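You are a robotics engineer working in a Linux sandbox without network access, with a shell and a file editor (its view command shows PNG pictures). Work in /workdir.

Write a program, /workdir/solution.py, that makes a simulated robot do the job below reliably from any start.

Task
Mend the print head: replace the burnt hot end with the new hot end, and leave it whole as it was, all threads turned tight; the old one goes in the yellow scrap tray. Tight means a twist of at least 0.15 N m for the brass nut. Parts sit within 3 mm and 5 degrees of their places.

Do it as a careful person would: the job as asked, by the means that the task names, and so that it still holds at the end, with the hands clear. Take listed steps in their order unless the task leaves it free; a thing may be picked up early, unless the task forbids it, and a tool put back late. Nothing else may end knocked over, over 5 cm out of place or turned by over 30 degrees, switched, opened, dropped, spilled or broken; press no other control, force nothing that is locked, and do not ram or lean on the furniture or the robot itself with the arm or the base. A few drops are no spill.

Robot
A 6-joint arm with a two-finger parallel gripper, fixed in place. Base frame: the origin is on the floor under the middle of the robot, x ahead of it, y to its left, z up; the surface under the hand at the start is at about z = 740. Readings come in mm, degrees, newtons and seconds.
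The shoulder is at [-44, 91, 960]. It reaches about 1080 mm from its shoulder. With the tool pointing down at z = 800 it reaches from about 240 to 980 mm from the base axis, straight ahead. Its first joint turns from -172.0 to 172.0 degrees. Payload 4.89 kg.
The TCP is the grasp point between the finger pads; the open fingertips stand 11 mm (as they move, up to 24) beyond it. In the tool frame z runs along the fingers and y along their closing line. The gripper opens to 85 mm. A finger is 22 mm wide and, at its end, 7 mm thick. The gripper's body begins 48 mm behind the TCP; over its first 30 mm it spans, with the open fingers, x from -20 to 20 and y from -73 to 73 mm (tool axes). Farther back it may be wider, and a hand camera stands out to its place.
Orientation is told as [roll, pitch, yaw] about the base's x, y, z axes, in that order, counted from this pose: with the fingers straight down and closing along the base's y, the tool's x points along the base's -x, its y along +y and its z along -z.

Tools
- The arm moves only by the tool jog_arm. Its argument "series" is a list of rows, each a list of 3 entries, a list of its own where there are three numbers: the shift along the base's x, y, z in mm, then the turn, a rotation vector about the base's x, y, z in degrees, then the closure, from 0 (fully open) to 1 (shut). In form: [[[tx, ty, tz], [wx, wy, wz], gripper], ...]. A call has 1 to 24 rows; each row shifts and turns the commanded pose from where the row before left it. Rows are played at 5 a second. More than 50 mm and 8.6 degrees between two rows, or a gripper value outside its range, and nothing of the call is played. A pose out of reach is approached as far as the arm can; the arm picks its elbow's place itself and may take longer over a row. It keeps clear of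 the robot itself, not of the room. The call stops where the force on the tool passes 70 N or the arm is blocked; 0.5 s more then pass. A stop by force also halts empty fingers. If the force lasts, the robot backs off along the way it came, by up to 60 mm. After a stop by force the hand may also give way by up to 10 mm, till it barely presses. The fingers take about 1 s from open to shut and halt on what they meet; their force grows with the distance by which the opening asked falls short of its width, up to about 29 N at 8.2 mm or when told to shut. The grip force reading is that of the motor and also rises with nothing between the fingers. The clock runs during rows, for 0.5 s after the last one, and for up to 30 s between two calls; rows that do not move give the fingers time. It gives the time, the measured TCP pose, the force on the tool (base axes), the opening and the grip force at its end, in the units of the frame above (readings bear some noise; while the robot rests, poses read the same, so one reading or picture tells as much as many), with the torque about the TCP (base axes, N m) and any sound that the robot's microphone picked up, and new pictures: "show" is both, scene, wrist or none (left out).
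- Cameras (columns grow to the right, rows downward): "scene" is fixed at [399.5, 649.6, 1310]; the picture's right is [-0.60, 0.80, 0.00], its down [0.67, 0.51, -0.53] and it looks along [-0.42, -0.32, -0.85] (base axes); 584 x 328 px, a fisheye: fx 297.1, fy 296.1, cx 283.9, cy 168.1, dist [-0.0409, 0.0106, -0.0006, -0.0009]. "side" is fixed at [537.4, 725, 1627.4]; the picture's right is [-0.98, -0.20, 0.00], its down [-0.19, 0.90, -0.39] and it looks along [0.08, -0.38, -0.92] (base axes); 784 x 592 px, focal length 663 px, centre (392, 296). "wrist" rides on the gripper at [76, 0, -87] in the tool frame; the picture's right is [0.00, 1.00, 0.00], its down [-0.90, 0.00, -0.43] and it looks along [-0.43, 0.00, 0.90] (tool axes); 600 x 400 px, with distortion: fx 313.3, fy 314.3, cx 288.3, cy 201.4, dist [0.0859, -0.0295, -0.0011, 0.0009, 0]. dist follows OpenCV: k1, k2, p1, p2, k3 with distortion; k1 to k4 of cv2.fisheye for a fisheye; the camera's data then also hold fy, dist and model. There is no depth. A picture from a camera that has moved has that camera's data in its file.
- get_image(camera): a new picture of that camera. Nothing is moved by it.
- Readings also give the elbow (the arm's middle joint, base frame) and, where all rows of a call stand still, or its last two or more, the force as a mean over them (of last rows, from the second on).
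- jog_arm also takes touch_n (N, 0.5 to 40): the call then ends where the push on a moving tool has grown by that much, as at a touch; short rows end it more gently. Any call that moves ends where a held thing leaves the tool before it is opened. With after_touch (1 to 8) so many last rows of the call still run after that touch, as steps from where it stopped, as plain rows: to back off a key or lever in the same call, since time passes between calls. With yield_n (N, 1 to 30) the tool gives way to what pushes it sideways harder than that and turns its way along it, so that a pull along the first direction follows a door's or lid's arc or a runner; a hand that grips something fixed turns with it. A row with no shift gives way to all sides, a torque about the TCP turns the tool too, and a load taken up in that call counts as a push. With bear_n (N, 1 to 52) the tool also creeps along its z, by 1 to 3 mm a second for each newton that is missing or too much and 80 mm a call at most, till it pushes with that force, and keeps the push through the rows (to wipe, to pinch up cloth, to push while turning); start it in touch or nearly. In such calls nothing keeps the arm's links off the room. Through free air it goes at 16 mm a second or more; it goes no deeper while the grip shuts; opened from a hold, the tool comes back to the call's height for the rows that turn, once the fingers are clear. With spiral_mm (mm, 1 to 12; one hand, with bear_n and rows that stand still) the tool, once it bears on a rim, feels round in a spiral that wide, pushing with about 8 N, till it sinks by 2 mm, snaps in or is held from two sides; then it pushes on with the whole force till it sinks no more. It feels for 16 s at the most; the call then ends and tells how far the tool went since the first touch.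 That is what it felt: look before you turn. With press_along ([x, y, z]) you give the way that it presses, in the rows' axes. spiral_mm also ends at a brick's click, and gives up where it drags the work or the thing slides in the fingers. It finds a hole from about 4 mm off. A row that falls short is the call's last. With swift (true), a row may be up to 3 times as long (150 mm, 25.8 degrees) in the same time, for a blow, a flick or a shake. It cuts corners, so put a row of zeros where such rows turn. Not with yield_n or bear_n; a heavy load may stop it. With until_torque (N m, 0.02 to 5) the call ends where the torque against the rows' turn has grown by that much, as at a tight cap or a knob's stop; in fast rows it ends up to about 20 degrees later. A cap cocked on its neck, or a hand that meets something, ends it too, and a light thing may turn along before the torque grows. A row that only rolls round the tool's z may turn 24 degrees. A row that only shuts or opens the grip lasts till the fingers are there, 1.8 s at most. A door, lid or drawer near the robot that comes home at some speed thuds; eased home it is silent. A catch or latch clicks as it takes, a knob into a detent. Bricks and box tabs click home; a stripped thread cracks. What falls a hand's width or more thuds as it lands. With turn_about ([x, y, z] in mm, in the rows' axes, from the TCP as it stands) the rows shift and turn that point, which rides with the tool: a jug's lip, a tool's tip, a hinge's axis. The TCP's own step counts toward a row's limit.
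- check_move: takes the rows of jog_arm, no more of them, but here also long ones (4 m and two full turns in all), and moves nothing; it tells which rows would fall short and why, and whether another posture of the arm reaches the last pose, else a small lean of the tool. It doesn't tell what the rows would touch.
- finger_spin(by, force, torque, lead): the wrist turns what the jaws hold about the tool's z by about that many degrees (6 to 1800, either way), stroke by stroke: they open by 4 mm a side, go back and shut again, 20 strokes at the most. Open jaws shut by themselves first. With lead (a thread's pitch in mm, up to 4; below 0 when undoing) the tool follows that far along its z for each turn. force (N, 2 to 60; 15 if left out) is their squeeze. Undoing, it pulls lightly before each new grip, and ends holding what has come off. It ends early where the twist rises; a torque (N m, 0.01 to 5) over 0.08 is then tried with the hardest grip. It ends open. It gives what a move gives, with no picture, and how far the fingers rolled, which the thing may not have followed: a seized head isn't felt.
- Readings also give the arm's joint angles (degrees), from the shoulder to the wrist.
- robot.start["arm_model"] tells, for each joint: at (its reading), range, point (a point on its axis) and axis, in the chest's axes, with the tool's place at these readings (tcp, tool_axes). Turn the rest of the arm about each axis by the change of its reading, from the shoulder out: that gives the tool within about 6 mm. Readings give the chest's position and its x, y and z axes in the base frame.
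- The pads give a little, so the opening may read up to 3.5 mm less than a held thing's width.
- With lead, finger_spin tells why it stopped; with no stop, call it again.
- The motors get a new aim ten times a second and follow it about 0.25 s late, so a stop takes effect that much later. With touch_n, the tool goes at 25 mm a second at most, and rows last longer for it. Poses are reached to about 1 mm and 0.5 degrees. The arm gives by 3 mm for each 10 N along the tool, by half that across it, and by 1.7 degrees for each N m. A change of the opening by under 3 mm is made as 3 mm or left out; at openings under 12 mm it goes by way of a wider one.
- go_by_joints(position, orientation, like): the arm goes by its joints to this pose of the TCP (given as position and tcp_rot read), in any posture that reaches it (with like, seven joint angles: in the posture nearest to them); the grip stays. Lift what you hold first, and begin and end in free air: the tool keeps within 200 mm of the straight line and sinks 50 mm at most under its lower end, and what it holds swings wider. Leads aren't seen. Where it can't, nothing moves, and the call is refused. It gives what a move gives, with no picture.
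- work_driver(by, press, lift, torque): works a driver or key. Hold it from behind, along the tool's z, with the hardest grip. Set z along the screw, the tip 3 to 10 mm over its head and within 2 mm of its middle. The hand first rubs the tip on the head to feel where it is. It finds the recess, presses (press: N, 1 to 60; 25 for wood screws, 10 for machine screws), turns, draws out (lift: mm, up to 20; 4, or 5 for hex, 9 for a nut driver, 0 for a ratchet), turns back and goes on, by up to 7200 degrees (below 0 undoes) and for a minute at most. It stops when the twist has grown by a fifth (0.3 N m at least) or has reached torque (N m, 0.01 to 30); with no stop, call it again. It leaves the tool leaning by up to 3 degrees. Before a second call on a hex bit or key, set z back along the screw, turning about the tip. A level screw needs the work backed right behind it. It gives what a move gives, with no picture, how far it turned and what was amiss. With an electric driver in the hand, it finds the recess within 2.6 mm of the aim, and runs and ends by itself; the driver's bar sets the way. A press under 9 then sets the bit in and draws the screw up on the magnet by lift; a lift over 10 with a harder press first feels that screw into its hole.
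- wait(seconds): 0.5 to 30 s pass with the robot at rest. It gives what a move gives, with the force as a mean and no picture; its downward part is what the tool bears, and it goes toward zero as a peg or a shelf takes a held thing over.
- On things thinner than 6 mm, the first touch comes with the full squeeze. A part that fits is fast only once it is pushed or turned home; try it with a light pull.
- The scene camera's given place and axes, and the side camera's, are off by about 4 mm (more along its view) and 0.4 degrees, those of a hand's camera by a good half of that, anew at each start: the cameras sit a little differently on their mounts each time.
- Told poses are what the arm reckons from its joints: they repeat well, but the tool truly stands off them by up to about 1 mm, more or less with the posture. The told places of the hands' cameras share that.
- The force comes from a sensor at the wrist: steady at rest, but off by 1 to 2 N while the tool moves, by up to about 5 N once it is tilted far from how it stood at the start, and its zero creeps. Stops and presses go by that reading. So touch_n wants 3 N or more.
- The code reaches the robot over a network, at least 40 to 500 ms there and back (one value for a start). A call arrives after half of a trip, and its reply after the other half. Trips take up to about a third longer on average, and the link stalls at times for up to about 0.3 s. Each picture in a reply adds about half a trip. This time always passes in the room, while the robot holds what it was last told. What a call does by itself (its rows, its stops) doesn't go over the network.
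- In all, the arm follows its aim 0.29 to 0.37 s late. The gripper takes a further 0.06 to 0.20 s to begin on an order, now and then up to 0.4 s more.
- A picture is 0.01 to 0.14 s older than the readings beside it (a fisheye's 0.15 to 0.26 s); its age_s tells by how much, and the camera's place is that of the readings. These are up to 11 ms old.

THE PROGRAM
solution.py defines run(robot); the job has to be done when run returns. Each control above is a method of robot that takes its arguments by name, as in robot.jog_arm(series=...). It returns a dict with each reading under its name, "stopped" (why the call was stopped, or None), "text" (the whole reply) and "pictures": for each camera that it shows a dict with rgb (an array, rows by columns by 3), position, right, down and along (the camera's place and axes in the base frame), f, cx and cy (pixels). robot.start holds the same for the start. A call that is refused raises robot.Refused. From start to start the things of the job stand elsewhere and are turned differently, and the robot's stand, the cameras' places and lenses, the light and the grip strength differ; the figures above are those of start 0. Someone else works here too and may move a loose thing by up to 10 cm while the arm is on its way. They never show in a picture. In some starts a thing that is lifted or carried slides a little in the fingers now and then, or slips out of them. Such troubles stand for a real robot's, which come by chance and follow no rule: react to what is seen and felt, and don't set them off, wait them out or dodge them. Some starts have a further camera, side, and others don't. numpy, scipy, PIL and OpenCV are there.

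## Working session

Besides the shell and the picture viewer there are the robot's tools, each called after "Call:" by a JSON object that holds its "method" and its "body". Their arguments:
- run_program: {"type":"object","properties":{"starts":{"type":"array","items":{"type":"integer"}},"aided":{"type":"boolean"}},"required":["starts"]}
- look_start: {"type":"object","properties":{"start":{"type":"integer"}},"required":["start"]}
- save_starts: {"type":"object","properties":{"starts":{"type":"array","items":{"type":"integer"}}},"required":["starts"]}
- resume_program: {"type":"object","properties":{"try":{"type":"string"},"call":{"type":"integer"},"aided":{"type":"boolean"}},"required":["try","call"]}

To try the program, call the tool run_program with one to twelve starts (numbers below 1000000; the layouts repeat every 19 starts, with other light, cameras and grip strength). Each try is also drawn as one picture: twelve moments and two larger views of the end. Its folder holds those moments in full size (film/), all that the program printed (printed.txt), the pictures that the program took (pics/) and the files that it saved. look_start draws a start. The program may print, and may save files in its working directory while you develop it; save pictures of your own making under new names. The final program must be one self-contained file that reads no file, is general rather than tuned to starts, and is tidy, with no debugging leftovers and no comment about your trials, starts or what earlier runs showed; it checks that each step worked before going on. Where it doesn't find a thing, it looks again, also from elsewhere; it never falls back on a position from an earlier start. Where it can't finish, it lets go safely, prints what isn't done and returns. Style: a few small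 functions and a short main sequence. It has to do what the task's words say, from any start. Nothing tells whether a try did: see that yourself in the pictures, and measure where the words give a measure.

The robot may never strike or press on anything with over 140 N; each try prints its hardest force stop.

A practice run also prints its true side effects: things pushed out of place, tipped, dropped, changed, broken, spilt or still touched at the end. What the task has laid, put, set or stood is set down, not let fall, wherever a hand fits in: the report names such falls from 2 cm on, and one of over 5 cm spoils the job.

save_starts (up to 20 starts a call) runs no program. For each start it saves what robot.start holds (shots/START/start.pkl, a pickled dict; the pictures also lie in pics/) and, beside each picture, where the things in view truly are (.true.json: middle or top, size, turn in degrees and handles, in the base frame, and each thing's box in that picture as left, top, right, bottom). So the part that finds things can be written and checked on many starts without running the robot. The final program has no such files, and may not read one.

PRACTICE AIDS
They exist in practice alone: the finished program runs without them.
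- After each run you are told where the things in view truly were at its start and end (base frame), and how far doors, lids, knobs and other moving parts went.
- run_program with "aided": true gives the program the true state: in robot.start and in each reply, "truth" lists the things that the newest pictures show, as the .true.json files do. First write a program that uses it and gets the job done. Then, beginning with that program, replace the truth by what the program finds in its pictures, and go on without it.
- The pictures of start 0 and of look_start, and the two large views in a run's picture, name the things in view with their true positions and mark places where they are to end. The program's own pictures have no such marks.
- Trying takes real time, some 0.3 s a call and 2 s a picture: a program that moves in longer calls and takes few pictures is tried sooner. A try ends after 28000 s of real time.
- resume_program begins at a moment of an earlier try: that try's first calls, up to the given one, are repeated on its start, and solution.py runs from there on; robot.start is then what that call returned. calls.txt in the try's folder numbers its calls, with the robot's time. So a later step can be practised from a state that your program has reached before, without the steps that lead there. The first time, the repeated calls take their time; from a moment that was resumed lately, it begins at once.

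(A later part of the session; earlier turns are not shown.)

View /workdir/pics/all_side.png

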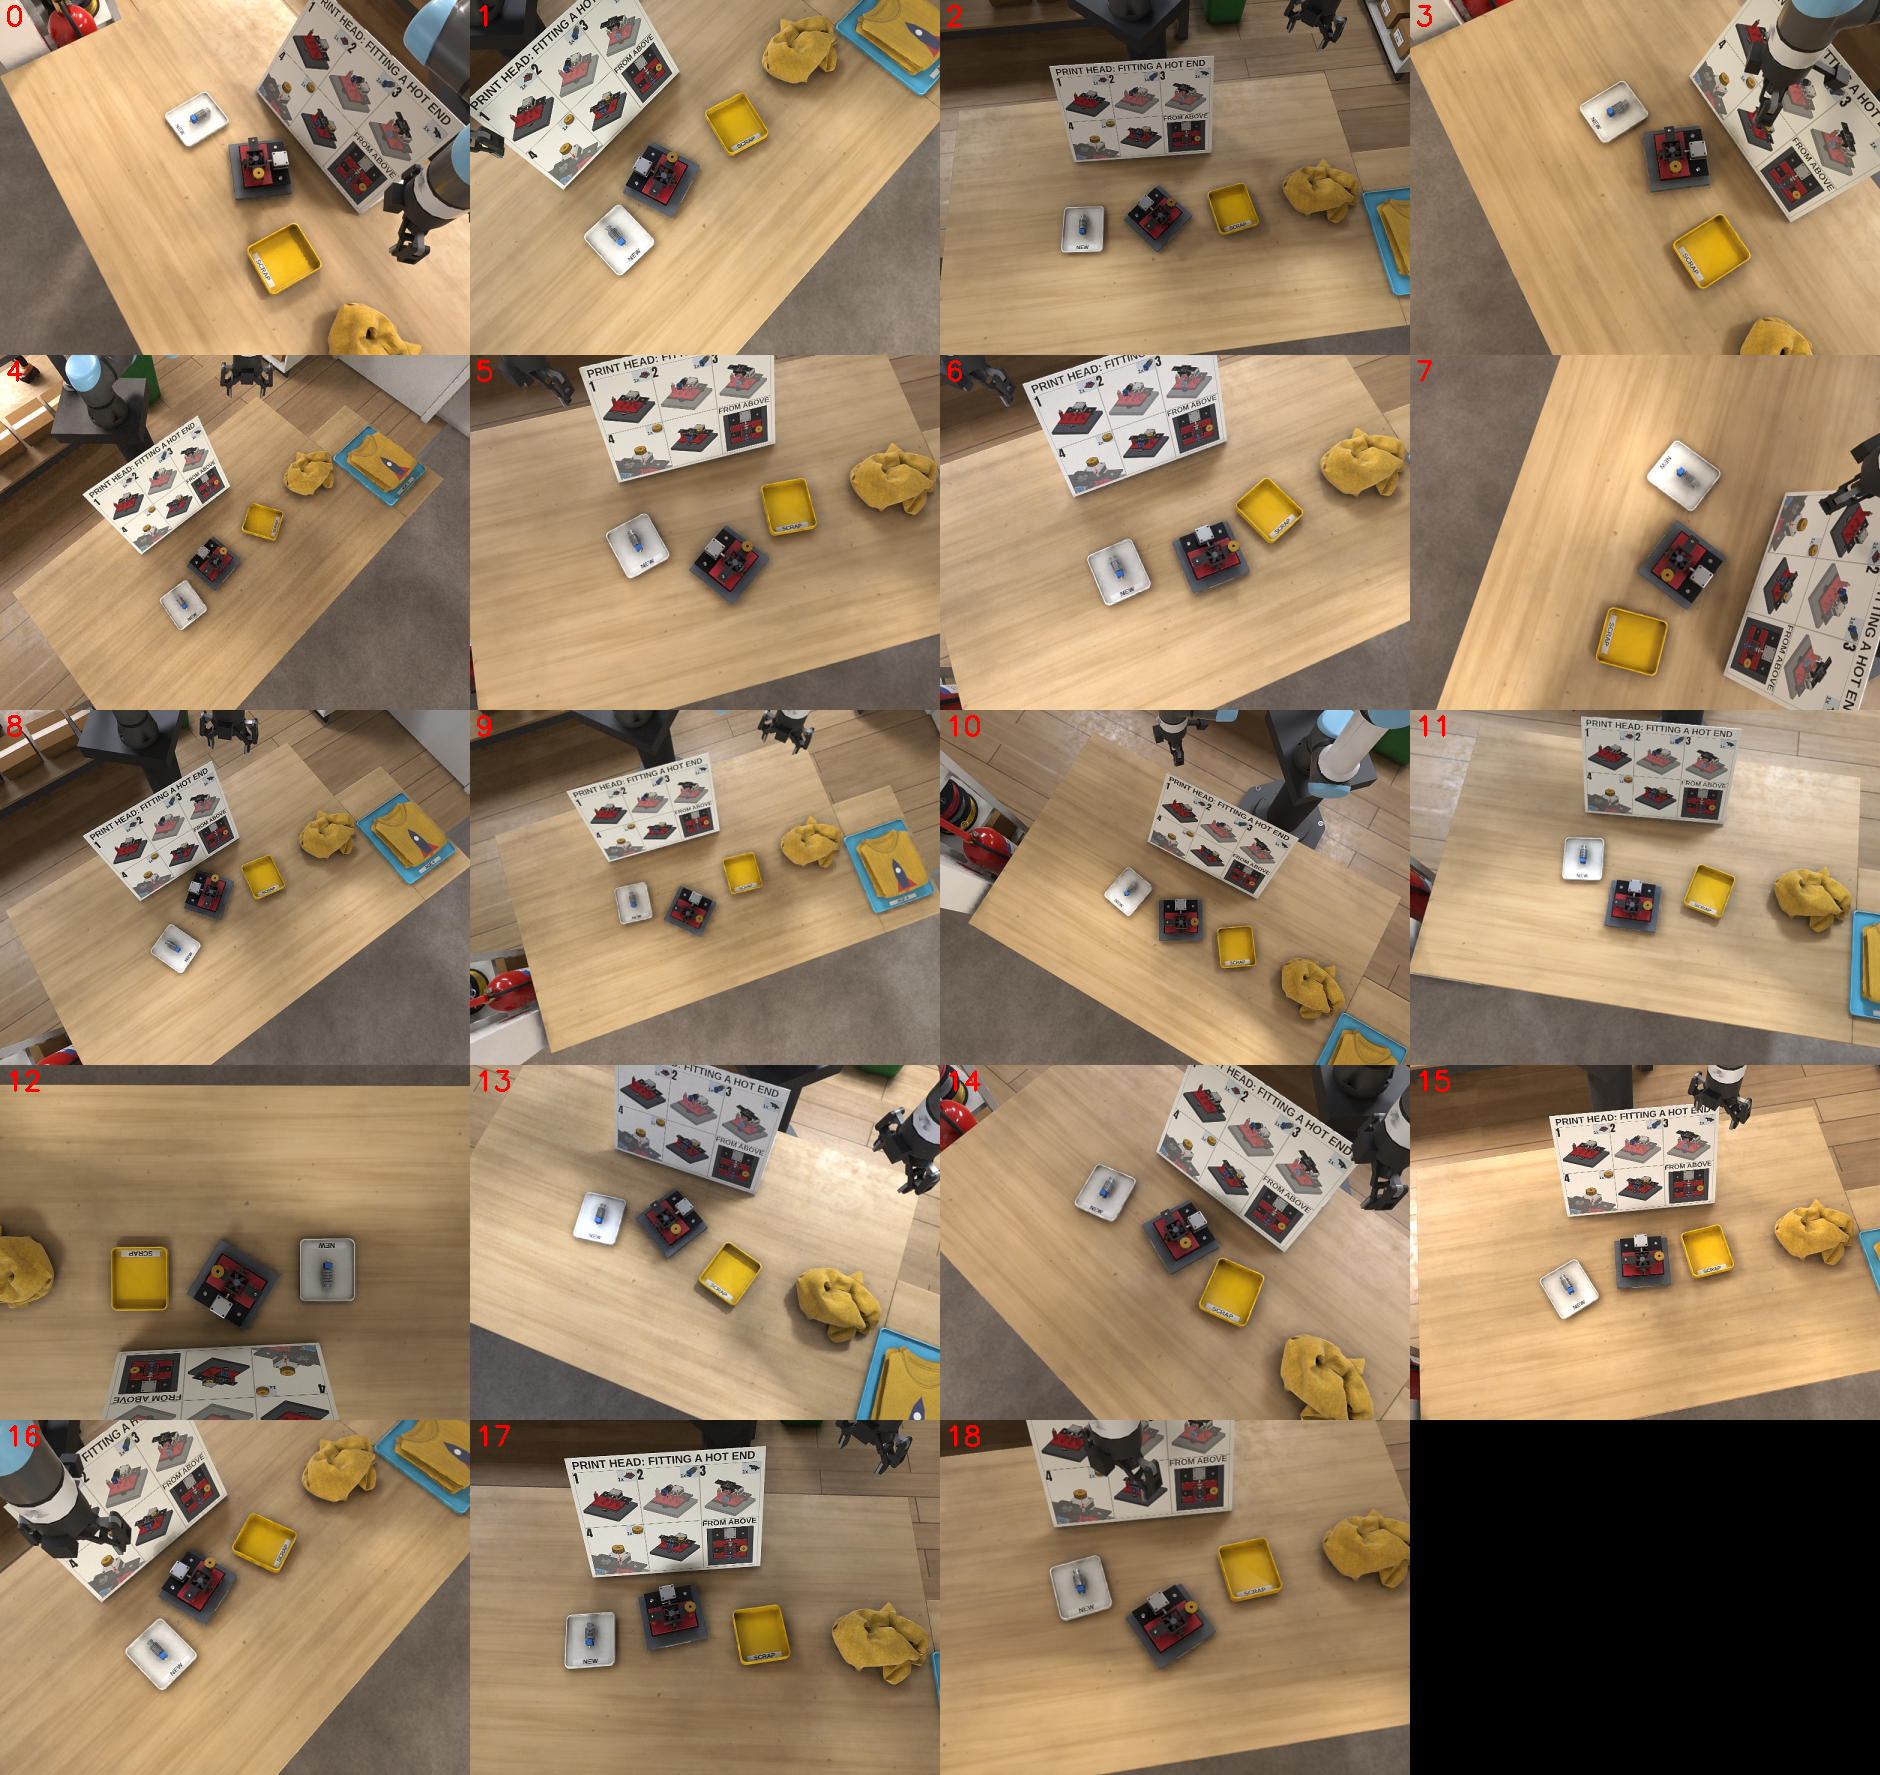

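View /workdir/pics/all_scene.png

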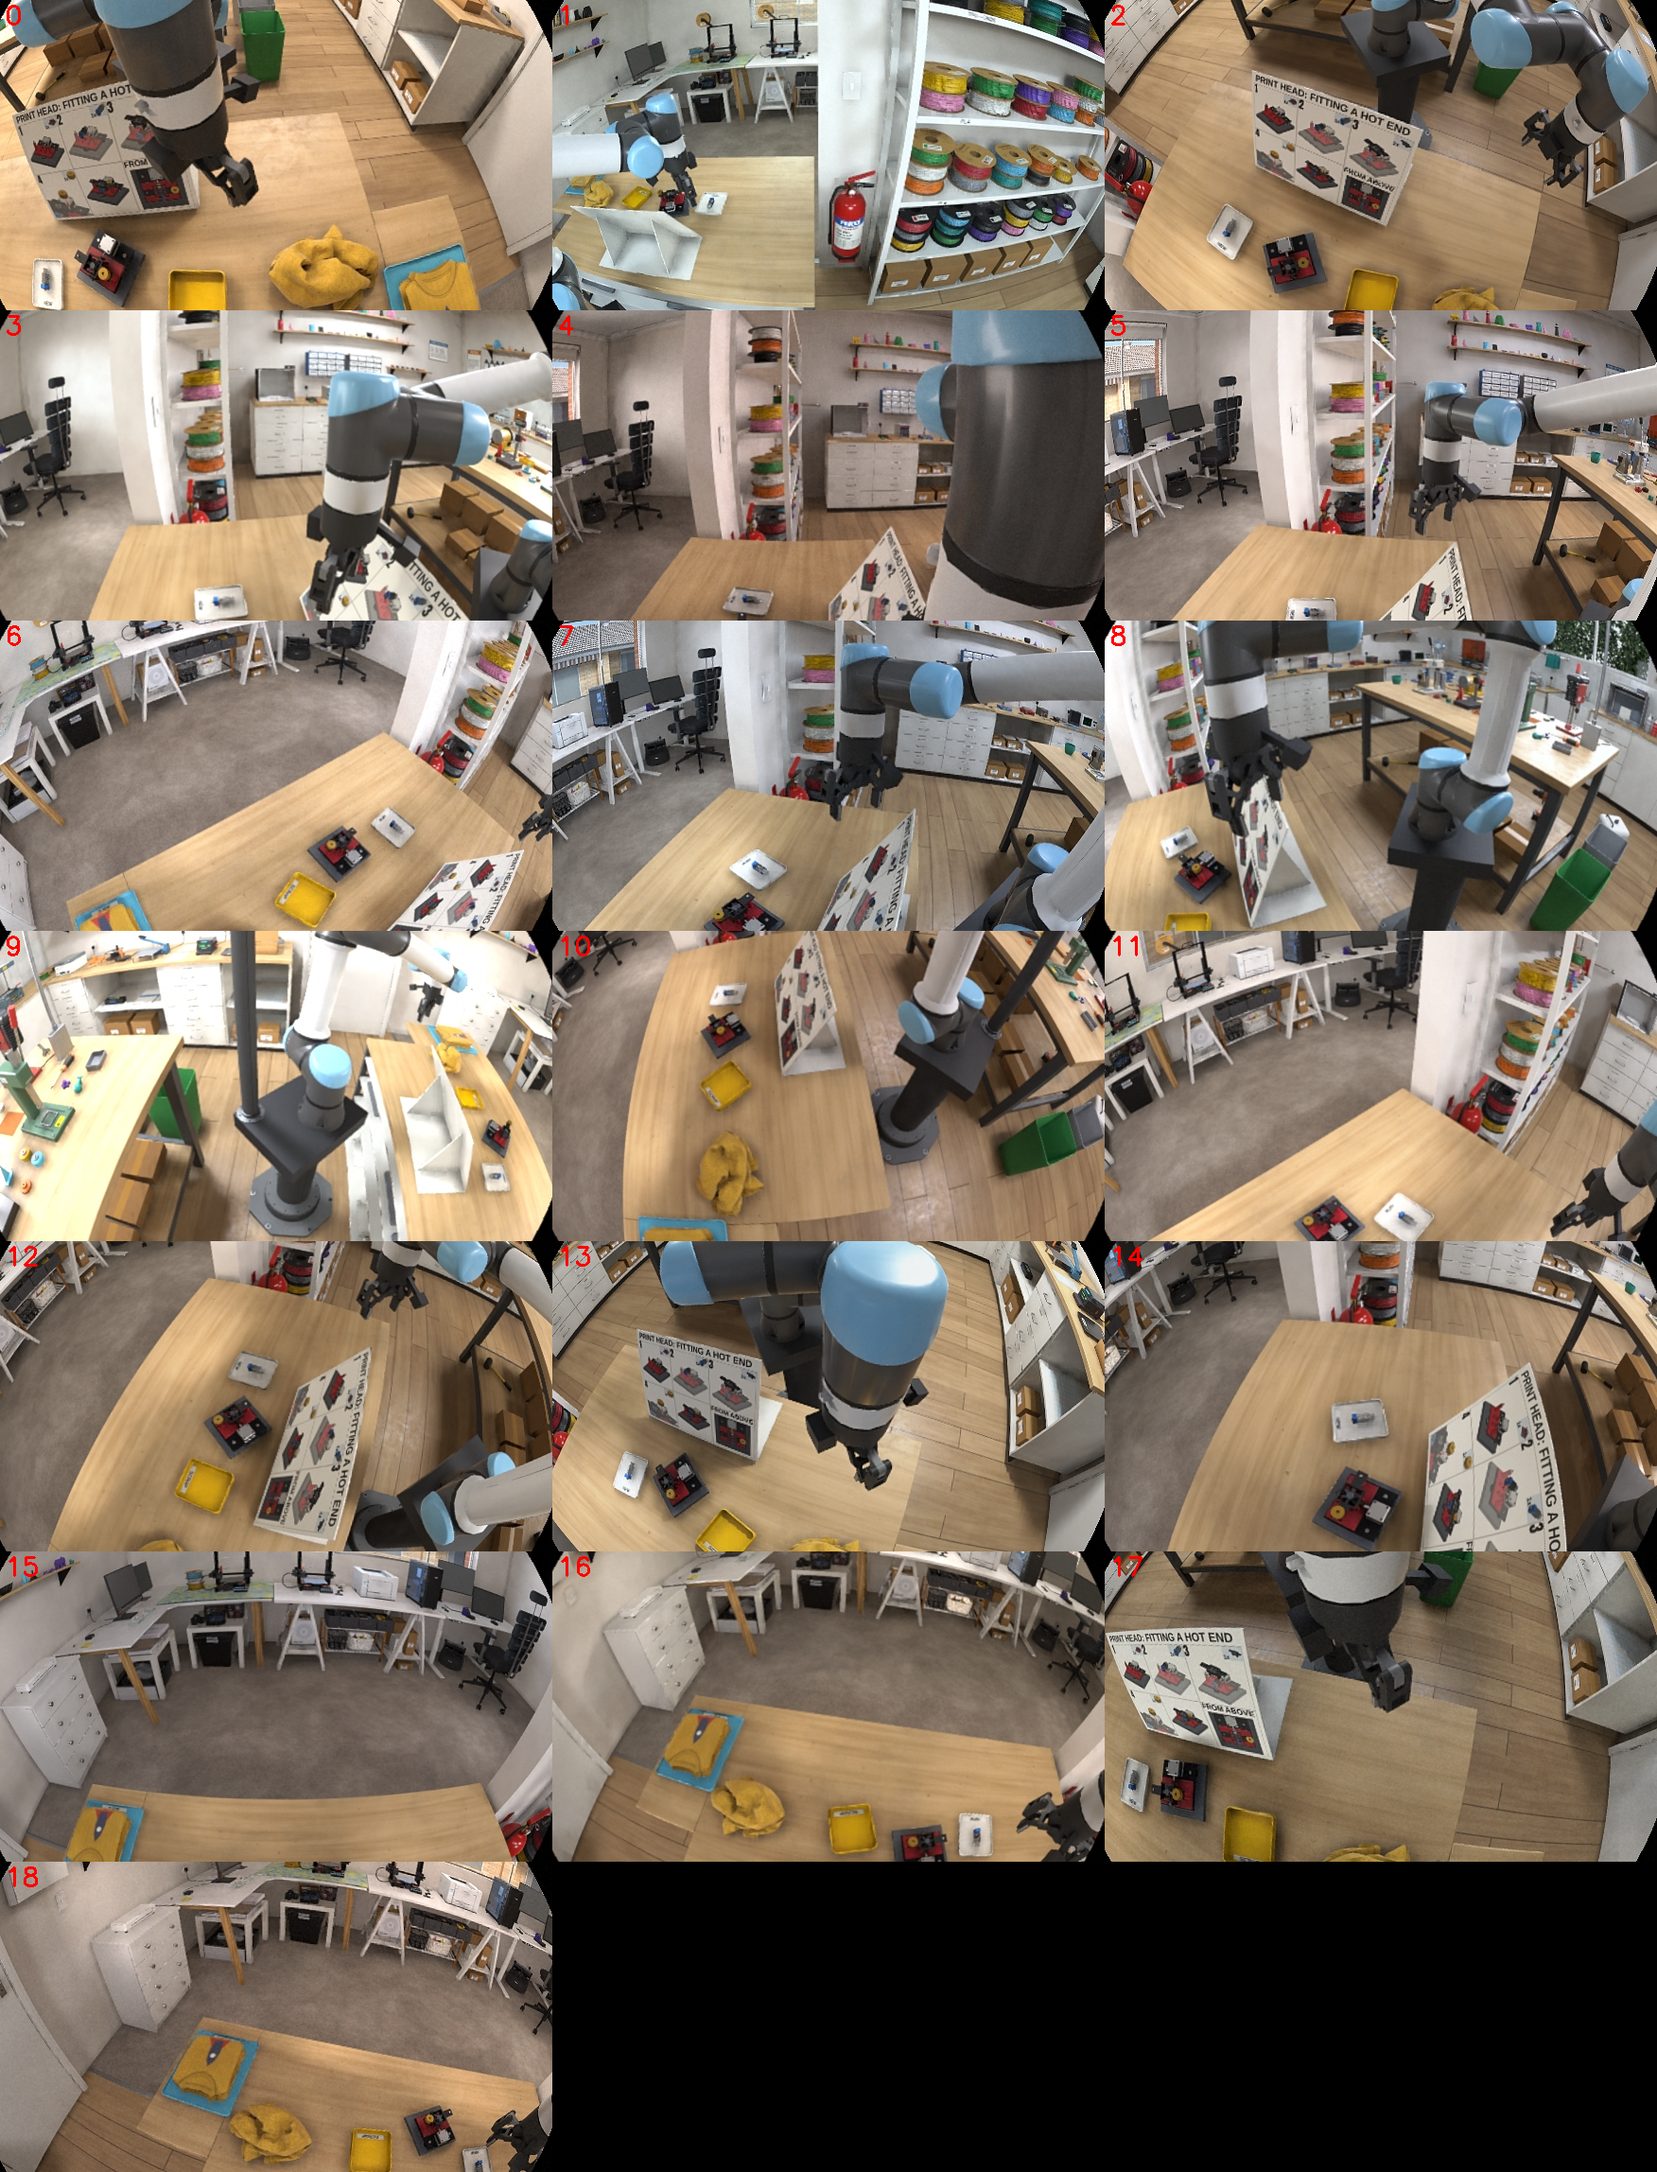

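```bash
mkdir -p /workdir/dev; cd /workdir; cat > dev/base.py <<'EOF'
import numpy as np, cv2, pickle
from scipy.spatial.transform import Rotation as Rot
R0=np.diag([-1.,1,-1])
def rot_of(r): return Rot.from_euler('xyz',r['tcp_rot'],degrees=True).as_matrix()@R0
def Rz(a): return Rot.from_euler('z',a,degrees=True).as_matrix()
def Ry(a): return Rot.from_euler('y',a,degrees=True).as_matrix()
def Rx(a): return Rot.from_euler('x',a,degrees=True).as_matrix()
def down(yaw,pitch=0): return Rz(yaw)@Ry(pitch)@R0
CAM=np.array([76.,0,-87]); CAL=np.array([-0.43,0,0.9]); CAL/=np.linalg.norm(CAL)
LOG=[]
class Arm:
    def __init__(s,robot):
        s.r=robot; s.last=robot.start; s.g=0.0 if robot.start['width']>80 else 1.0
    @property
    def p(s): return np.array(s.last['position'])
    @property
    def R(s): return rot_of(s.last)
    def note(s,tag,r):
        s.last=r
        print(tag,'t',r['time'],'p',r['position'],'rot',r['tcp_rot'],'F',r['contact_force'],'T',r['torque'],'w',r['width'],'ff',r['finger_force'],'stop',r['stopped'])
        return r
    def jog(s,rows,tag='jog',**kw):
        return s.note(tag,s.r.jog_arm(series=rows,**kw))
    def go(s,p,R=None,g=None,step=40,astep=8,tag='go',**kw):
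        if g is not None: s.g=g
        d=np.array(p,float)-s.p
        w=np.zeros(3) if R is None else Rot.from_matrix(R@s.R.T).as_rotvec(degrees=True)
        n=int(max(1,np.ceil(np.linalg.norm(d)/step),np.ceil(np.linalg.norm(w)/astep)))
        row=[(d/n).tolist(),(w/n).tolist(),s.g]
        while n>0:
            k=min(n,24); n-=k
            r=s.jog([row]*k,tag,**kw)
            if r['stopped']: break
        return r
    def grip(s,g,n=1):
        s.g=g
        return s.jog([[[0,0,0],[0,0,0],g]]*n,'grip')
    def snap(s,tag,cam='wrist'):
        r=s.r.get_image(camera=cam)
        LOG.append((tag,r,s.last)); pickle.dump(LOG,open('log.pkl','wb'))
        return r['pictures'][cam]
    def view(s,target,yaw,pitch,dist,tag):
        R=down(yaw,pitch)
        p=np.array(target)-R@CAL*dist-R@CAM
        s.go(p,R,tag=tag)
        return s.snap(tag)
EOF
cat dev/base.py > solution.py; cat >> solution.py <<'EOF'
def run(robot):
    a=Arm(robot)
    print([m for m in dir(robot) if not m.startswith('_')])
    a.go(a.p+[0,0,80])
    print(a.last['text'])
    a.go([600,400,1070],down(19))
    r=robot.get_image(camera='wrist'); print(r['text'], list(r))
    H=np.array([575,334,795.])
    a.view(H,19,0,260,'far')
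    a.view(H,19,0,180,'near')
    a.view(H,19,20,190,'top')
    a.view(H,109,0,180,'y109')
    a.view(H,109,-20,170,'y109l')
    a.view(H,150,0,180,'y150')
    a.view(H,199,0,180,'y199')
    a.view(H,199,-20,170,'y199l')
    a.go([600,400,1000],down(199))
    # leaflet
    n=np.array([np.cos(np.radians(46)),np.sin(np.radians(46)),0]); t=np.array([-n[1],n[0],0])
    C=np.array([398,182,873.])+n*50
    for u in (-140,0,140):
        for v in (45,-60):
            T=C+t*u+np.array([0,0,v])-n*v*0.35
            a.view(T,226,-25,200,f'leaf{u}_{v}')
    a.go([600,400,1000],down(109))
    a.go([600,400,1000],down(19))
    a.view(H,-71,0,180,'y-71')
    a.view(H,-71,-20,170,'y-71l')
    a.go([700,300,1000],down(47))
    a.view([740,220,755],47,0,160,'new')
    a.view([740,220,755],137,0,160,'new2')
EOF
```

```text
(no output)
```

Call:
{"method": "run_program", "body": {"starts": [0], "aided": true}}

```text
start 0: the program ran to its end; ended at 47 s after 43 calls; force stops 0; side effects: none; picture: runs/002_start0/film.png
truly, at the start (base frame, mm): spare print head middle [563.0, 331.0, 780.0], turned 109.0 degrees; new hot end middle [740.0, 220.0, 755.0], turned 137.0 degrees; fan shroud middle [575.0, 334.0, 795.0], turned 109.0 degrees; brass nut middle [561.0, 375.0, 819.0], turned 109.0 degrees; burnt hot end middle [578.0, 336.0, 787.0], turned 109.0 degrees; yellow scrap tray top [472.0, 534.0, 744.0], turned 130.0 degrees; yellow scrap tray middle [472.0, 534.0, 752.0], turned 130.0 degrees; yellow t-shirt middle [266.0, 693.0, 771.0], its own corners (two of the hem, then the upper outer ends) [[223.0, 689.0, 742.0], [272.0, 723.0, 741.0], [305.0, 777.0, 741.0], [259.0, 634.0, 741.0]], the middle of its top edge [317.0, 722.0, 762.0],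 20% lying open; leaflet middle [398.0, 182.0, 873.0], turned 136.0 degrees
truly, at the end (base frame, mm): spare print head middle [563.0, 331.0, 780.0], turned 109.0 degrees; new hot end middle [740.0, 220.0, 755.0], turned 137.0 degrees; fan shroud middle [575.0, 334.0, 795.0], turned 109.0 degrees; brass nut middle [561.0, 375.0, 819.0], turned 109.0 degrees; burnt hot end middle [578.0, 336.0, 787.0], turned 109.0 degrees; yellow scrap tray top [472.0, 534.0, 744.0], turned 130.0 degrees; spares tray middle [746.0, 226.0, 746.0], turned 137.0 degrees; leaflet middle [398.0, 182.0, 873.0], turned 136.0 degrees; yellow scrap tray middle [472.0, 534.0, 752.0], turned 130.0 degrees
 341.7, 876.5] rot [0.0, 19.6, 19.0] F [-0.7, -0.6, 1.5] T [0.03, -0.13, 0.02] w 85.1 ff 0.0 stop None
y109 t 11.6 p [575.7, 332.1, 869.9] rot [-0.2, 0.3, 109.1] F [0.0, 0.1, 0.1] T [-0.03, -0.01, 0.01] w 85.1 ff 0.2 stop None
y109l t 13.1 p [581.8, 314.6, 858.7] rot [-0.1, -20.2, 109.2] F [0.6, -0.7, 0.7] T [0.09, 0.11, 0.04] w 85.1 ff 0.0 stop None
y150 t 15.2 p [575.6, 333.3, 870.9] rot [0.2, 0.1, 149.5] F [-0.3, -0.1, 0.0] T [0.0, -0.04, 0.01] w 85.1 ff 0.1 stop None
y199 t 17.4 p [576.6, 335.4, 870.3] rot [0.2, 0.1, -164.2] F [-0.3, -0.4, 0.2] T [0.05, -0.05, 0.02] w 85.1 ff 0.0 stop None
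y199l t 18.6 p [581.1, 339.4, 865.7] rot [0.7, -6.5, -164.2] F [-0.4, 0.0, 0.5] T [-0.01, -0.06, 0.04] w 85.1 ff 0.0 stop None
go t 20.3 p [600.0, 399.6, 1000.5] rot [-0.1, -0.3, -160.7] F [0.6, -0.4, -0.2] T [0.04, 0.1, 0.03] w 85.1 ff 0.0 stop None
leaf-140_45 t 21.2 p [597.6, 389.4, 1000.5] rot [0.2, -1.2, -160.2] F [-0.1, 0.4, 0.1] T [-0.08, -0.02, 0.03] w 85.1 ff 0.0 stop None
leaf-140_-60 t 22.2 p [597.3, 386.8, 998.4] rot [0.8, -1.5, -160.3] F [-0.4, 0.2, 0.1] T [-0.07, -0.05, 0.04] w 85.1 ff 0.0 stop None
leaf0_45 t 23.3 p [593.6, 384.9, 998.5] rot [1.0, -2.0, -160.3] F [0.2, -0.2, 0.1] T [0.02, 0.02, 0.03] w 85.1 ff 0.1 stop None
leaf0_-60 t 24.3 p [590.0, 382.8, 995.8] rot [1.1, -2.5, -160.3] F [0.2, -0.1, -0.1] T [0.01, 0.03, 0.02] w 85.1 ff 0.1 stop None
leaf140_45 t 25.4 p [579.8, 382.7, 995.7] rot [1.9, -3.6, -159.8] F [-0.1, -0.3, 0.3] T [0.03, -0.02, 0.04] w 85.1 ff 0.1 stop None
leaf140_-60 t 26.4 p [567.7, 382.5, 990.1] rot [2.3, -4.6, -159.3] F [0.8, -0.1, 0.6] T [0.01, 0.12, 0.03] w 85.1 ff 0.0 stop None
go t 29.7 p [600.3, 401.0, 999.8] rot [0.0, -0.2, 109.1] F [0.1, -0.6, 0.2] T [0.06, 0.03, 0.02] w 85.1 ff 0.0 stop None
go t 32.8 p [600.2, 399.8, 999.9] rot [-0.1, 0.1, 19.2] F [-0.3, -0.1, 0.2] T [-0.01, -0.04, 0.03] w 85.1 ff 0.1 stop None
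y-71 t 36.0 p [575.1, 335.0, 869.9] rot [-0.2, 0.1, -71.0] F [0.4, 0.2, 0.4] T [-0.06, 0.05, 0.03] w 85.1 ff 0.0 stop None
y-71l t 37.4 p [568.7, 353.2, 858.4] rot [0.6, -19.8, -71.2] F [-0.1, 0.3, 0.0] T [-0.08, -0.04, 0.03] w 85.1 ff 0.1 stop None
go t 41.2 p [700.3, 300.2, 999.2] rot [-0.4, 0.0, 47.2] F [0.0, 0.6, -0.2] T [-0.09, 0.02, 0.04] w 85.1 ff 0.1 stop None
new t 43.2 p [744.4, 225.4, 812.7] rot [0.1, -0.1, 47.1] F [0.1, 0.1, 0.8] T [-0.02, 0.04, 0.01] w 85.1 ff 0.0 stop None
new2 t 46.4 p [735.1, 223.7, 812.7] rot [0.1, -0.2, 136.8] F [0.2, 0.3, 0.3] T [-0.04, 0.02, 0.02] w 85.1 ff 0.1 stop None
```

```bash
cd /workdir/runs/002_start0; ls . pics; head -40 printed.txt | cut -c1-400; cat calls.txt | head -20 | cut -c1-300
```

```text
.:
calls.txt
film
film.png
log.pkl
pics
printed.txt
solution.py

pics:
000_scene.json
000_scene.png
000_side.json
000_side.png
000_wrist.json
000_wrist.png
003_wrist.json
003_wrist.png
006_wrist.json
006_wrist.png
008_wrist.json
008_wrist.png
010_wrist.json
010_wrist.png
013_wrist.json
013_wrist.png
015_wrist.json
015_wrist.png
017_wrist.json
017_wrist.png
020_wrist.json
020_wrist.png
022_wrist.json
022_wrist.png
025_wrist.json
025_wrist.png
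027_wrist.json
027_wrist.png
030_wrist.json
030_wrist.png
032_wrist.json
032_wrist.png
034_wrist.json
034_wrist.png
036_wrist.json
036_wrist.png
042_wrist.json
042_wrist.png
044_wrist.json
044_wrist.png
048_wrist.json
048_wrist.png
051_wrist.json
051_wrist.png
['Refused', 'start']
go t 1.2 p [312.0, 489.6, 1069.5] rot [0.0, -0.1, 0.0] F [0.0, 0.1, -0.2] T [-0.04, 0.0, 0.0] w 85.1 ff 0.1 stop None
time: 1.2
position: [312.0, 489.6, 1069.5]
tcp_rot: [0.0, -0.1, 0.0]
contact_force: [0.0, 0.1, -0.2]
torque: [-0.04, 0.0, 0.0]
width: 85.1
finger_force: 0.1
joint angles: [48.7, 6.5, 0.0, 93.9, 100.4, 90.0, 48.7]
elbow: [87.0, 40.9, 1382.0]
joints allow a turn about the tool's z of: [120.0, -220.0]
chest position: [0.0, -0.1, 960.2]
chest axes: [[1.0, 0.0, 0.0], [0.0, 1.0, 0.0], [0.0, 0.0, 1.0]]
go t 3.6 p [600.2, 399.5, 1069.7] rot [0.0, 0.1, 19.0] F [-0.6, 0.2, -0.1] T [-0.03, -0.05, 0.04] w 85.1 ff 0.2 stop None
taken ['stopped', 'text', 'taken', 'truth', 'pictures']
far t 5.4 p [540.4, 322.4, 943.1] rot [0.1, 0.0, 19.0] F [0.2, -0.5, 0.9] T [0.06, 0.04, 0.03] w 85.1 ff 0.0 stop None
near t 6.9 p [573.7, 334.2, 870.4] rot [0.0, 0.2, 19.0] F [0.0, -0.2, 0.2] T [0.02, -0.01, 0.0] w 85.1 ff 0.0 stop None
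top t 8.3 p [597.0, 341.7, 876.5] rot [0.0, 19.6, 19.0] F [-0.7, -0.6, 1.5] T [0.03, -0.13, 0.02] w 85.1 ff 0.0 stop None
y109 t 11.6 p [575.7, 332.1, 869.9] rot [-0.2, 0.3, 109.1] F [0.0, 0.1, 0.1] T [-0.03, -0.01, 0.01] w 85.1 ff 0.2 stop None
y109l t 13.1 p [581.8, 314.6, 858.7] rot [-0.1, -20.2, 109.2] F [0.6, -0.7, 0.7] T [0.09, 0.11, 0.04] w 85.1 ff 0.0 stop None
y150 t 15.2 p [575.6, 333.3, 870.9] rot [0.2, 0.1, 149.5] F [-0.3, -0.1, 0.0] T [0.0, -0.04, 0.01] w 85.1 ff 0.1 stop None
y199 t 17.4 p [576.6, 335.4, 870.3] rot [0.2, 0.1, -164.2] F [-0.3, -0.4, 0.2] T [0.05, -0.05, 0.02] w 85.1 ff 0.0 stop None
y199l t 18.6 p [581.1, 339.4, 865.7] rot [0.7, -6.5, -164.2] F [-0.4, 0.0, 0.5] T [-0.01, -0.06, 0.04] w 85.1 ff 0.0 stop None
go t 20.3 p [600.0, 399.6, 1000.5] rot [-0.1, -0.3, -160.7] F [0.6, -0.4, -0.2] T [0.04, 0.1, 0.03] w 85.1 ff 0.0 stop None
leaf-140_45 t 21.2 p [597.6, 389.4, 1000.5] rot [0.2, -1.2, -160.2] F [-0.1, 0.4, 0.1] T [-0.08, -0.02, 0.03] w 85.1 ff 0.0 stop None
leaf-140_-60 t 22.2 p [597.3, 386.8, 998.4] rot [0.8, -1.5, -160.3] F [-0.4, 0.2, 0.1] T [-0.07, -0.05, 0.04] w 85.1 ff 0.0 stop None
leaf0_45 t 23.3 p [593.6, 384.9, 998.5] rot [1.0, -2.0, -160.3] F [0.2, -0.2, 0.1] T [0.02, 0.02, 0.03] w 85.1 ff 0.1 stop None
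leaf0_-60 t 24.3 p [590.0, 382.8, 995.8] rot [1.1, -2.5, -160.3] F [0.2, -0.1, -0.1] T [0.01, 0.03, 0.02] w 85.1 ff 0.1 stop None
leaf140_45 t 25.4 p [579.8, 382.7, 995.7] rot [1.9, -3.6, -159.8] F [-0.1, -0.3, 0.3] T [0.03, -0.02, 0.04] w 85.1 ff 0.1 stop None
leaf140_-60 t 26.4 p [567.7, 382.5, 990.1] rot [2.3, -4.6, -159.3] F [0.8, -0.1, 0.6] T [0.01, 0.12, 0.03] w 85.1 ff 0.0 stop None
go t 29.7 p [600.3, 401.0, 999.8] rot [0.0, -0.2, 109.1] F [0.1, -0.6, 0.2] T [0.06, 0.03, 0.02] w 85.1 ff 0.0 stop None
go t 32.8 p [600.2, 399.8, 999.9] rot [-0.1, 0.1, 19.2] F [-0.3, -0.1, 0.2] T [-0.01, -0.04, 0.03] w 85.1 ff 0.1 stop None
y-71 t 36.0 p [575.1, 335.0, 869.9] rot [-0.2, 0.1, -71.0] F [0.4, 0.2, 0.4] T [-0.06, 0.05, 0.03] w 85.1 ff 0.0 stop None
y-71l t 37.4 p [568.7, 353.2, 858.4] rot [0.6, -19.8, -71.2] F [-0.1, 0.3, 0.0] T [-0.08, -0.04, 0.03] w 85.1 ff 0.1 stop None
go t 41.2 p [700.3, 300.2, 999.2] rot [-0.4, 0.0, 47.2] F [0.0, 0.6, -0.2] T [-0.09, 0.02, 0.04] w 85.1 ff 0.1 stop None
new t 43.2 p [744.4, 225.4, 812.7] rot [0.1, -0.1, 47.1] F [0.1, 0.1, 0.8] T [-0.02, 0.04, 0.01] w 85.1 ff 0.0 stop None
new2 t 46.4 p [735.1, 223.7, 812.7] rot [0.1, -0.2, 136.8] F [0.2, 0.3, 0.3] T [-0.04, 0.02, 0.02] w 85.1 ff 0.1 stop None
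1 1.2 s jog_arm
2 3.6 s jog_arm
3 3.7 s get_image
4 5.4 s jog_arm
5 5.5 s get_image
6 6.9 s jog_arm
7 6.9 s get_image
8 8.3 s jog_arm
9 8.3 s get_image
10 11.6 s jog_arm
11 11.6 s get_image
12 13.1 s jog_arm
13 13.2 s get_image
14 15.2 s jog_arm
15 15.2 s get_image
16 17.4 s jog_arm
17 17.4 s get_image
18 18.6 s jog_arm
19 18.7 s get_image
20 20.3 s jog_arm
```

```bash
cd /workdir; cat > dev/mont.py <<'EOF'
import sys,pickle,cv2,numpy as np
def mont(ims,n,out,labels=None):
    ims=[np.ascontiguousarray(m) for m in ims]
    if labels:
        for m,l in zip(ims,labels): cv2.putText(m,str(l),(5,20),0,0.7,(0,0,255),2)
    while len(ims)%n: ims.append(ims[0]*0)
    cv2.imwrite(out,np.vstack([np.hstack(ims[i:i+n]) for i in range(0,len(ims),n)]))
if __name__=='__main__':
    L=pickle.load(open(sys.argv[1]+'/log.pkl','rb'))
    tags=sys.argv[4].split(',') if len(sys.argv)>4 else [l[0] for l in L]
    sc=float(sys.argv[3]); ims=[];lab=[]
    for t,r,_ in L:
        if t in tags:
            m=list(r['pictures'].values())[0]['rgb'][...,::-1]
            if len(sys.argv)>5:
                x0,y0,x1,y1=map(int,sys.argv[5].split(',')); m=m[y0:y1,x0:x1]
            ims.append(cv2.resize(m,None,fx=sc,fy=sc,interpolation=cv2.INTER_CUBIC)); lab.append(t)
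    mont(ims,int(sys.argv[2]),'/workdir/pics/m.png',lab)
EOF
python3 dev/mont.py runs/002_start0 3 2 near,top,y109,y109l,y150,y199,y199l,y-71,y-71l 140,50,440,350
```

```text
(no output)
```

View /workdir/pics/m.png

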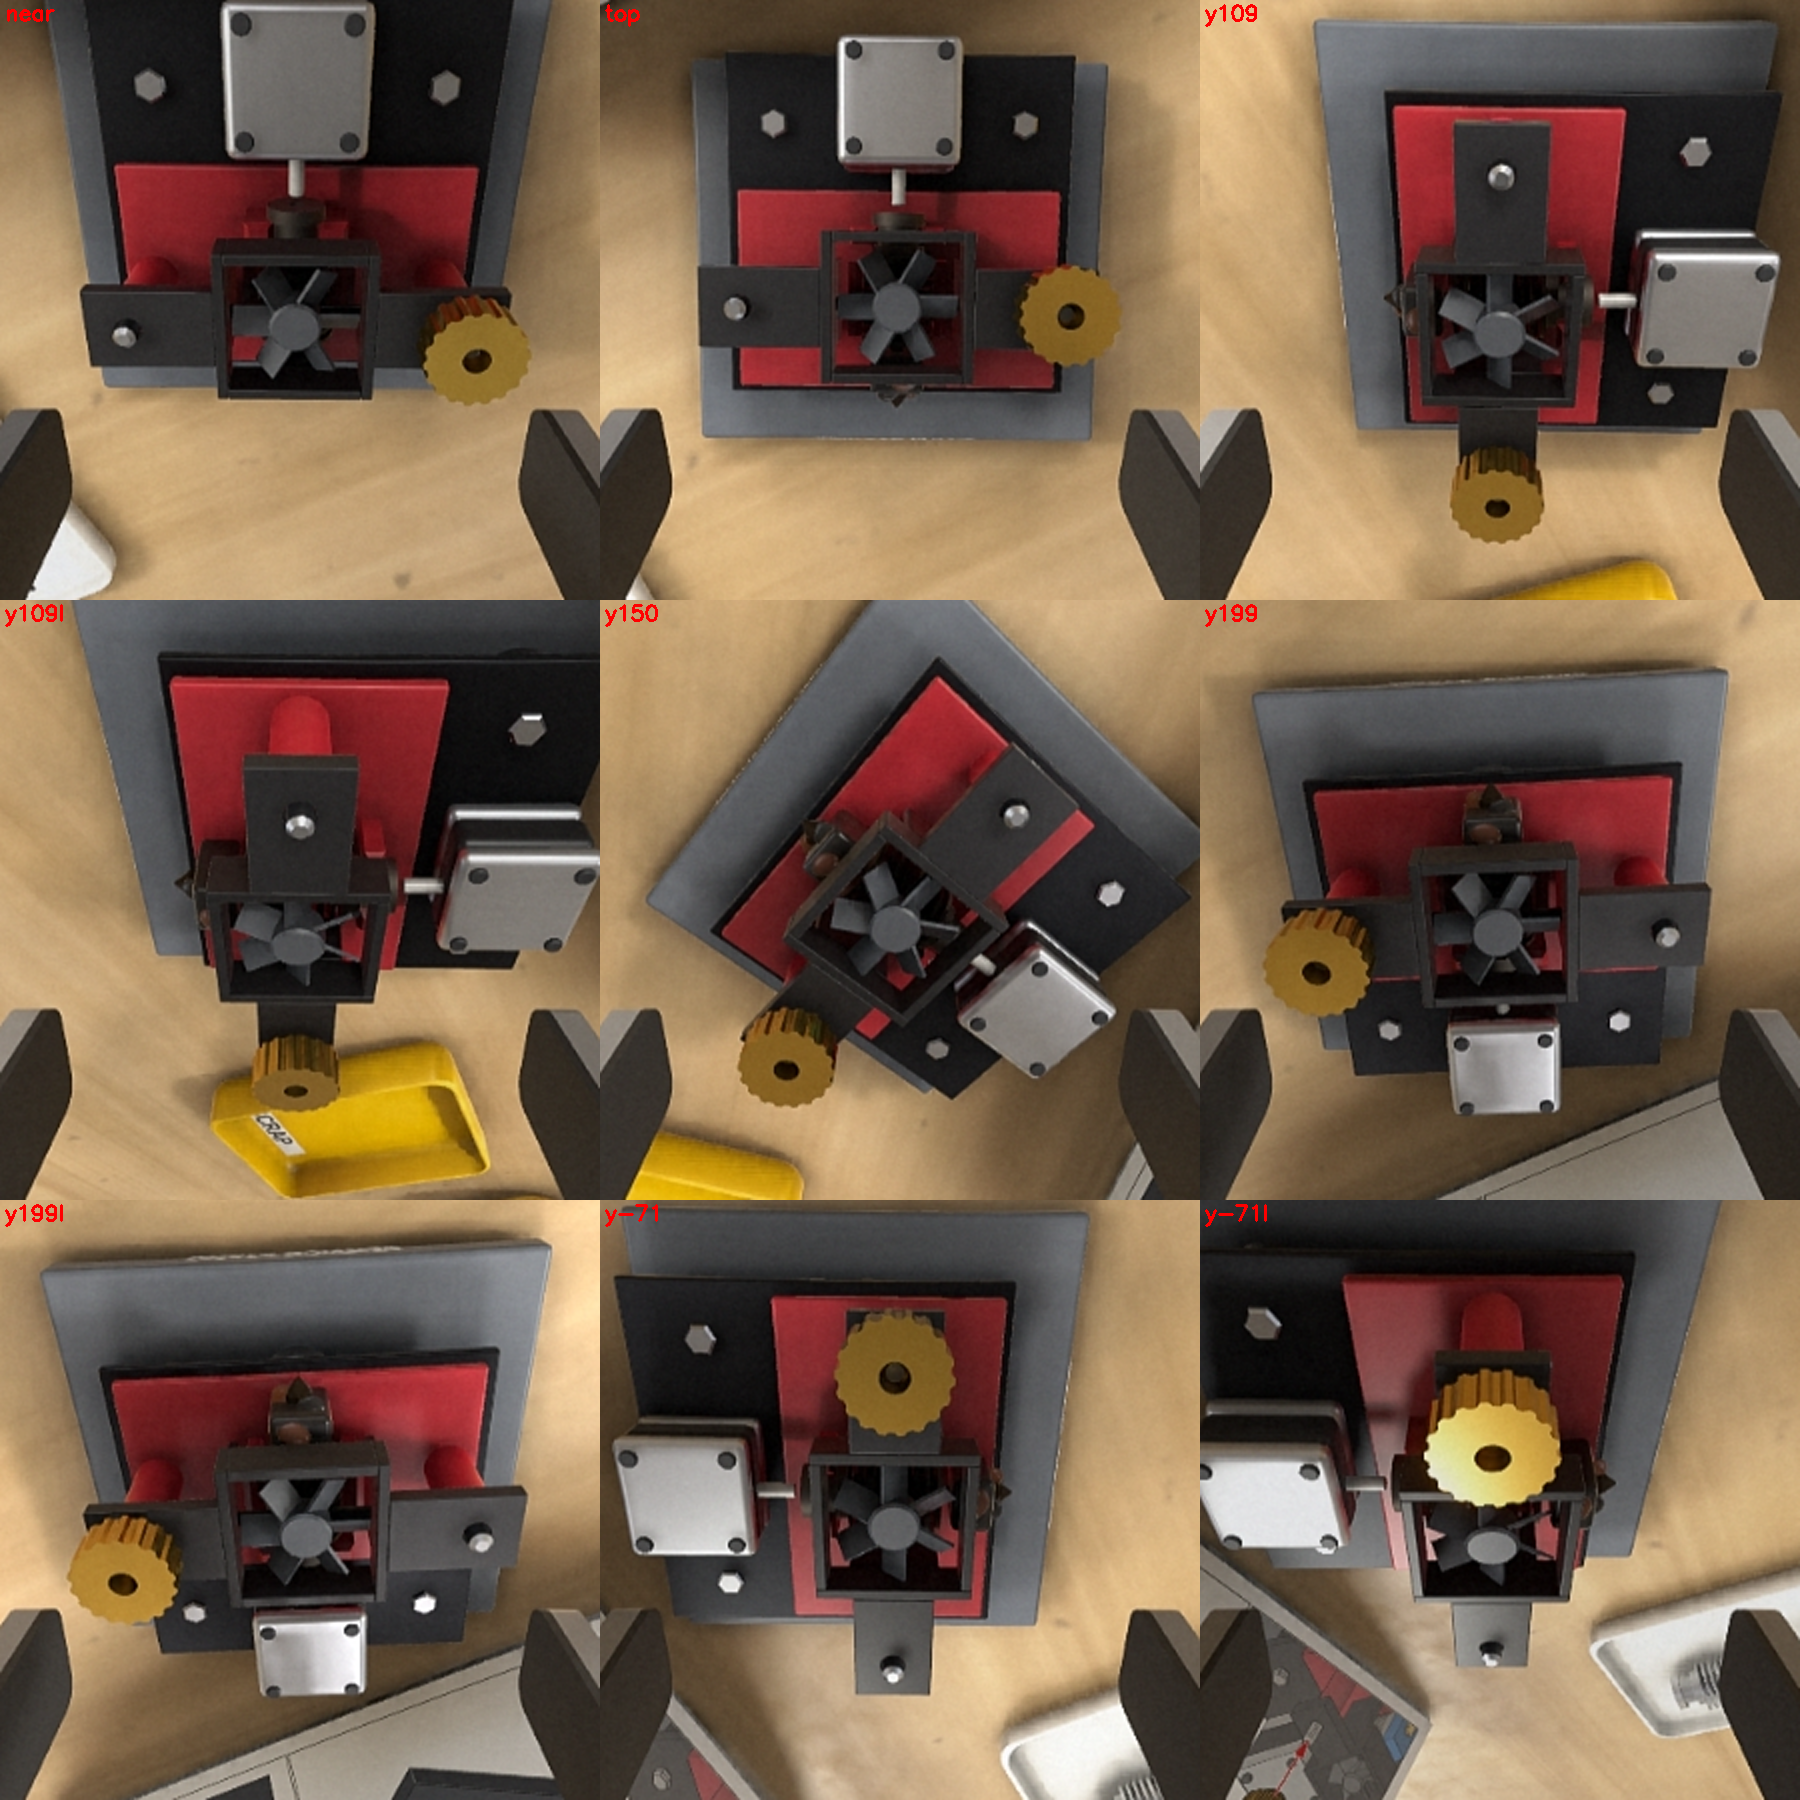

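```bash
cd /workdir; python3 dev/mont.py runs/002_start0 2 1.5 far,leaf-140_45,leaf140_-60,new,new2,near
```

```text
(no output)
```

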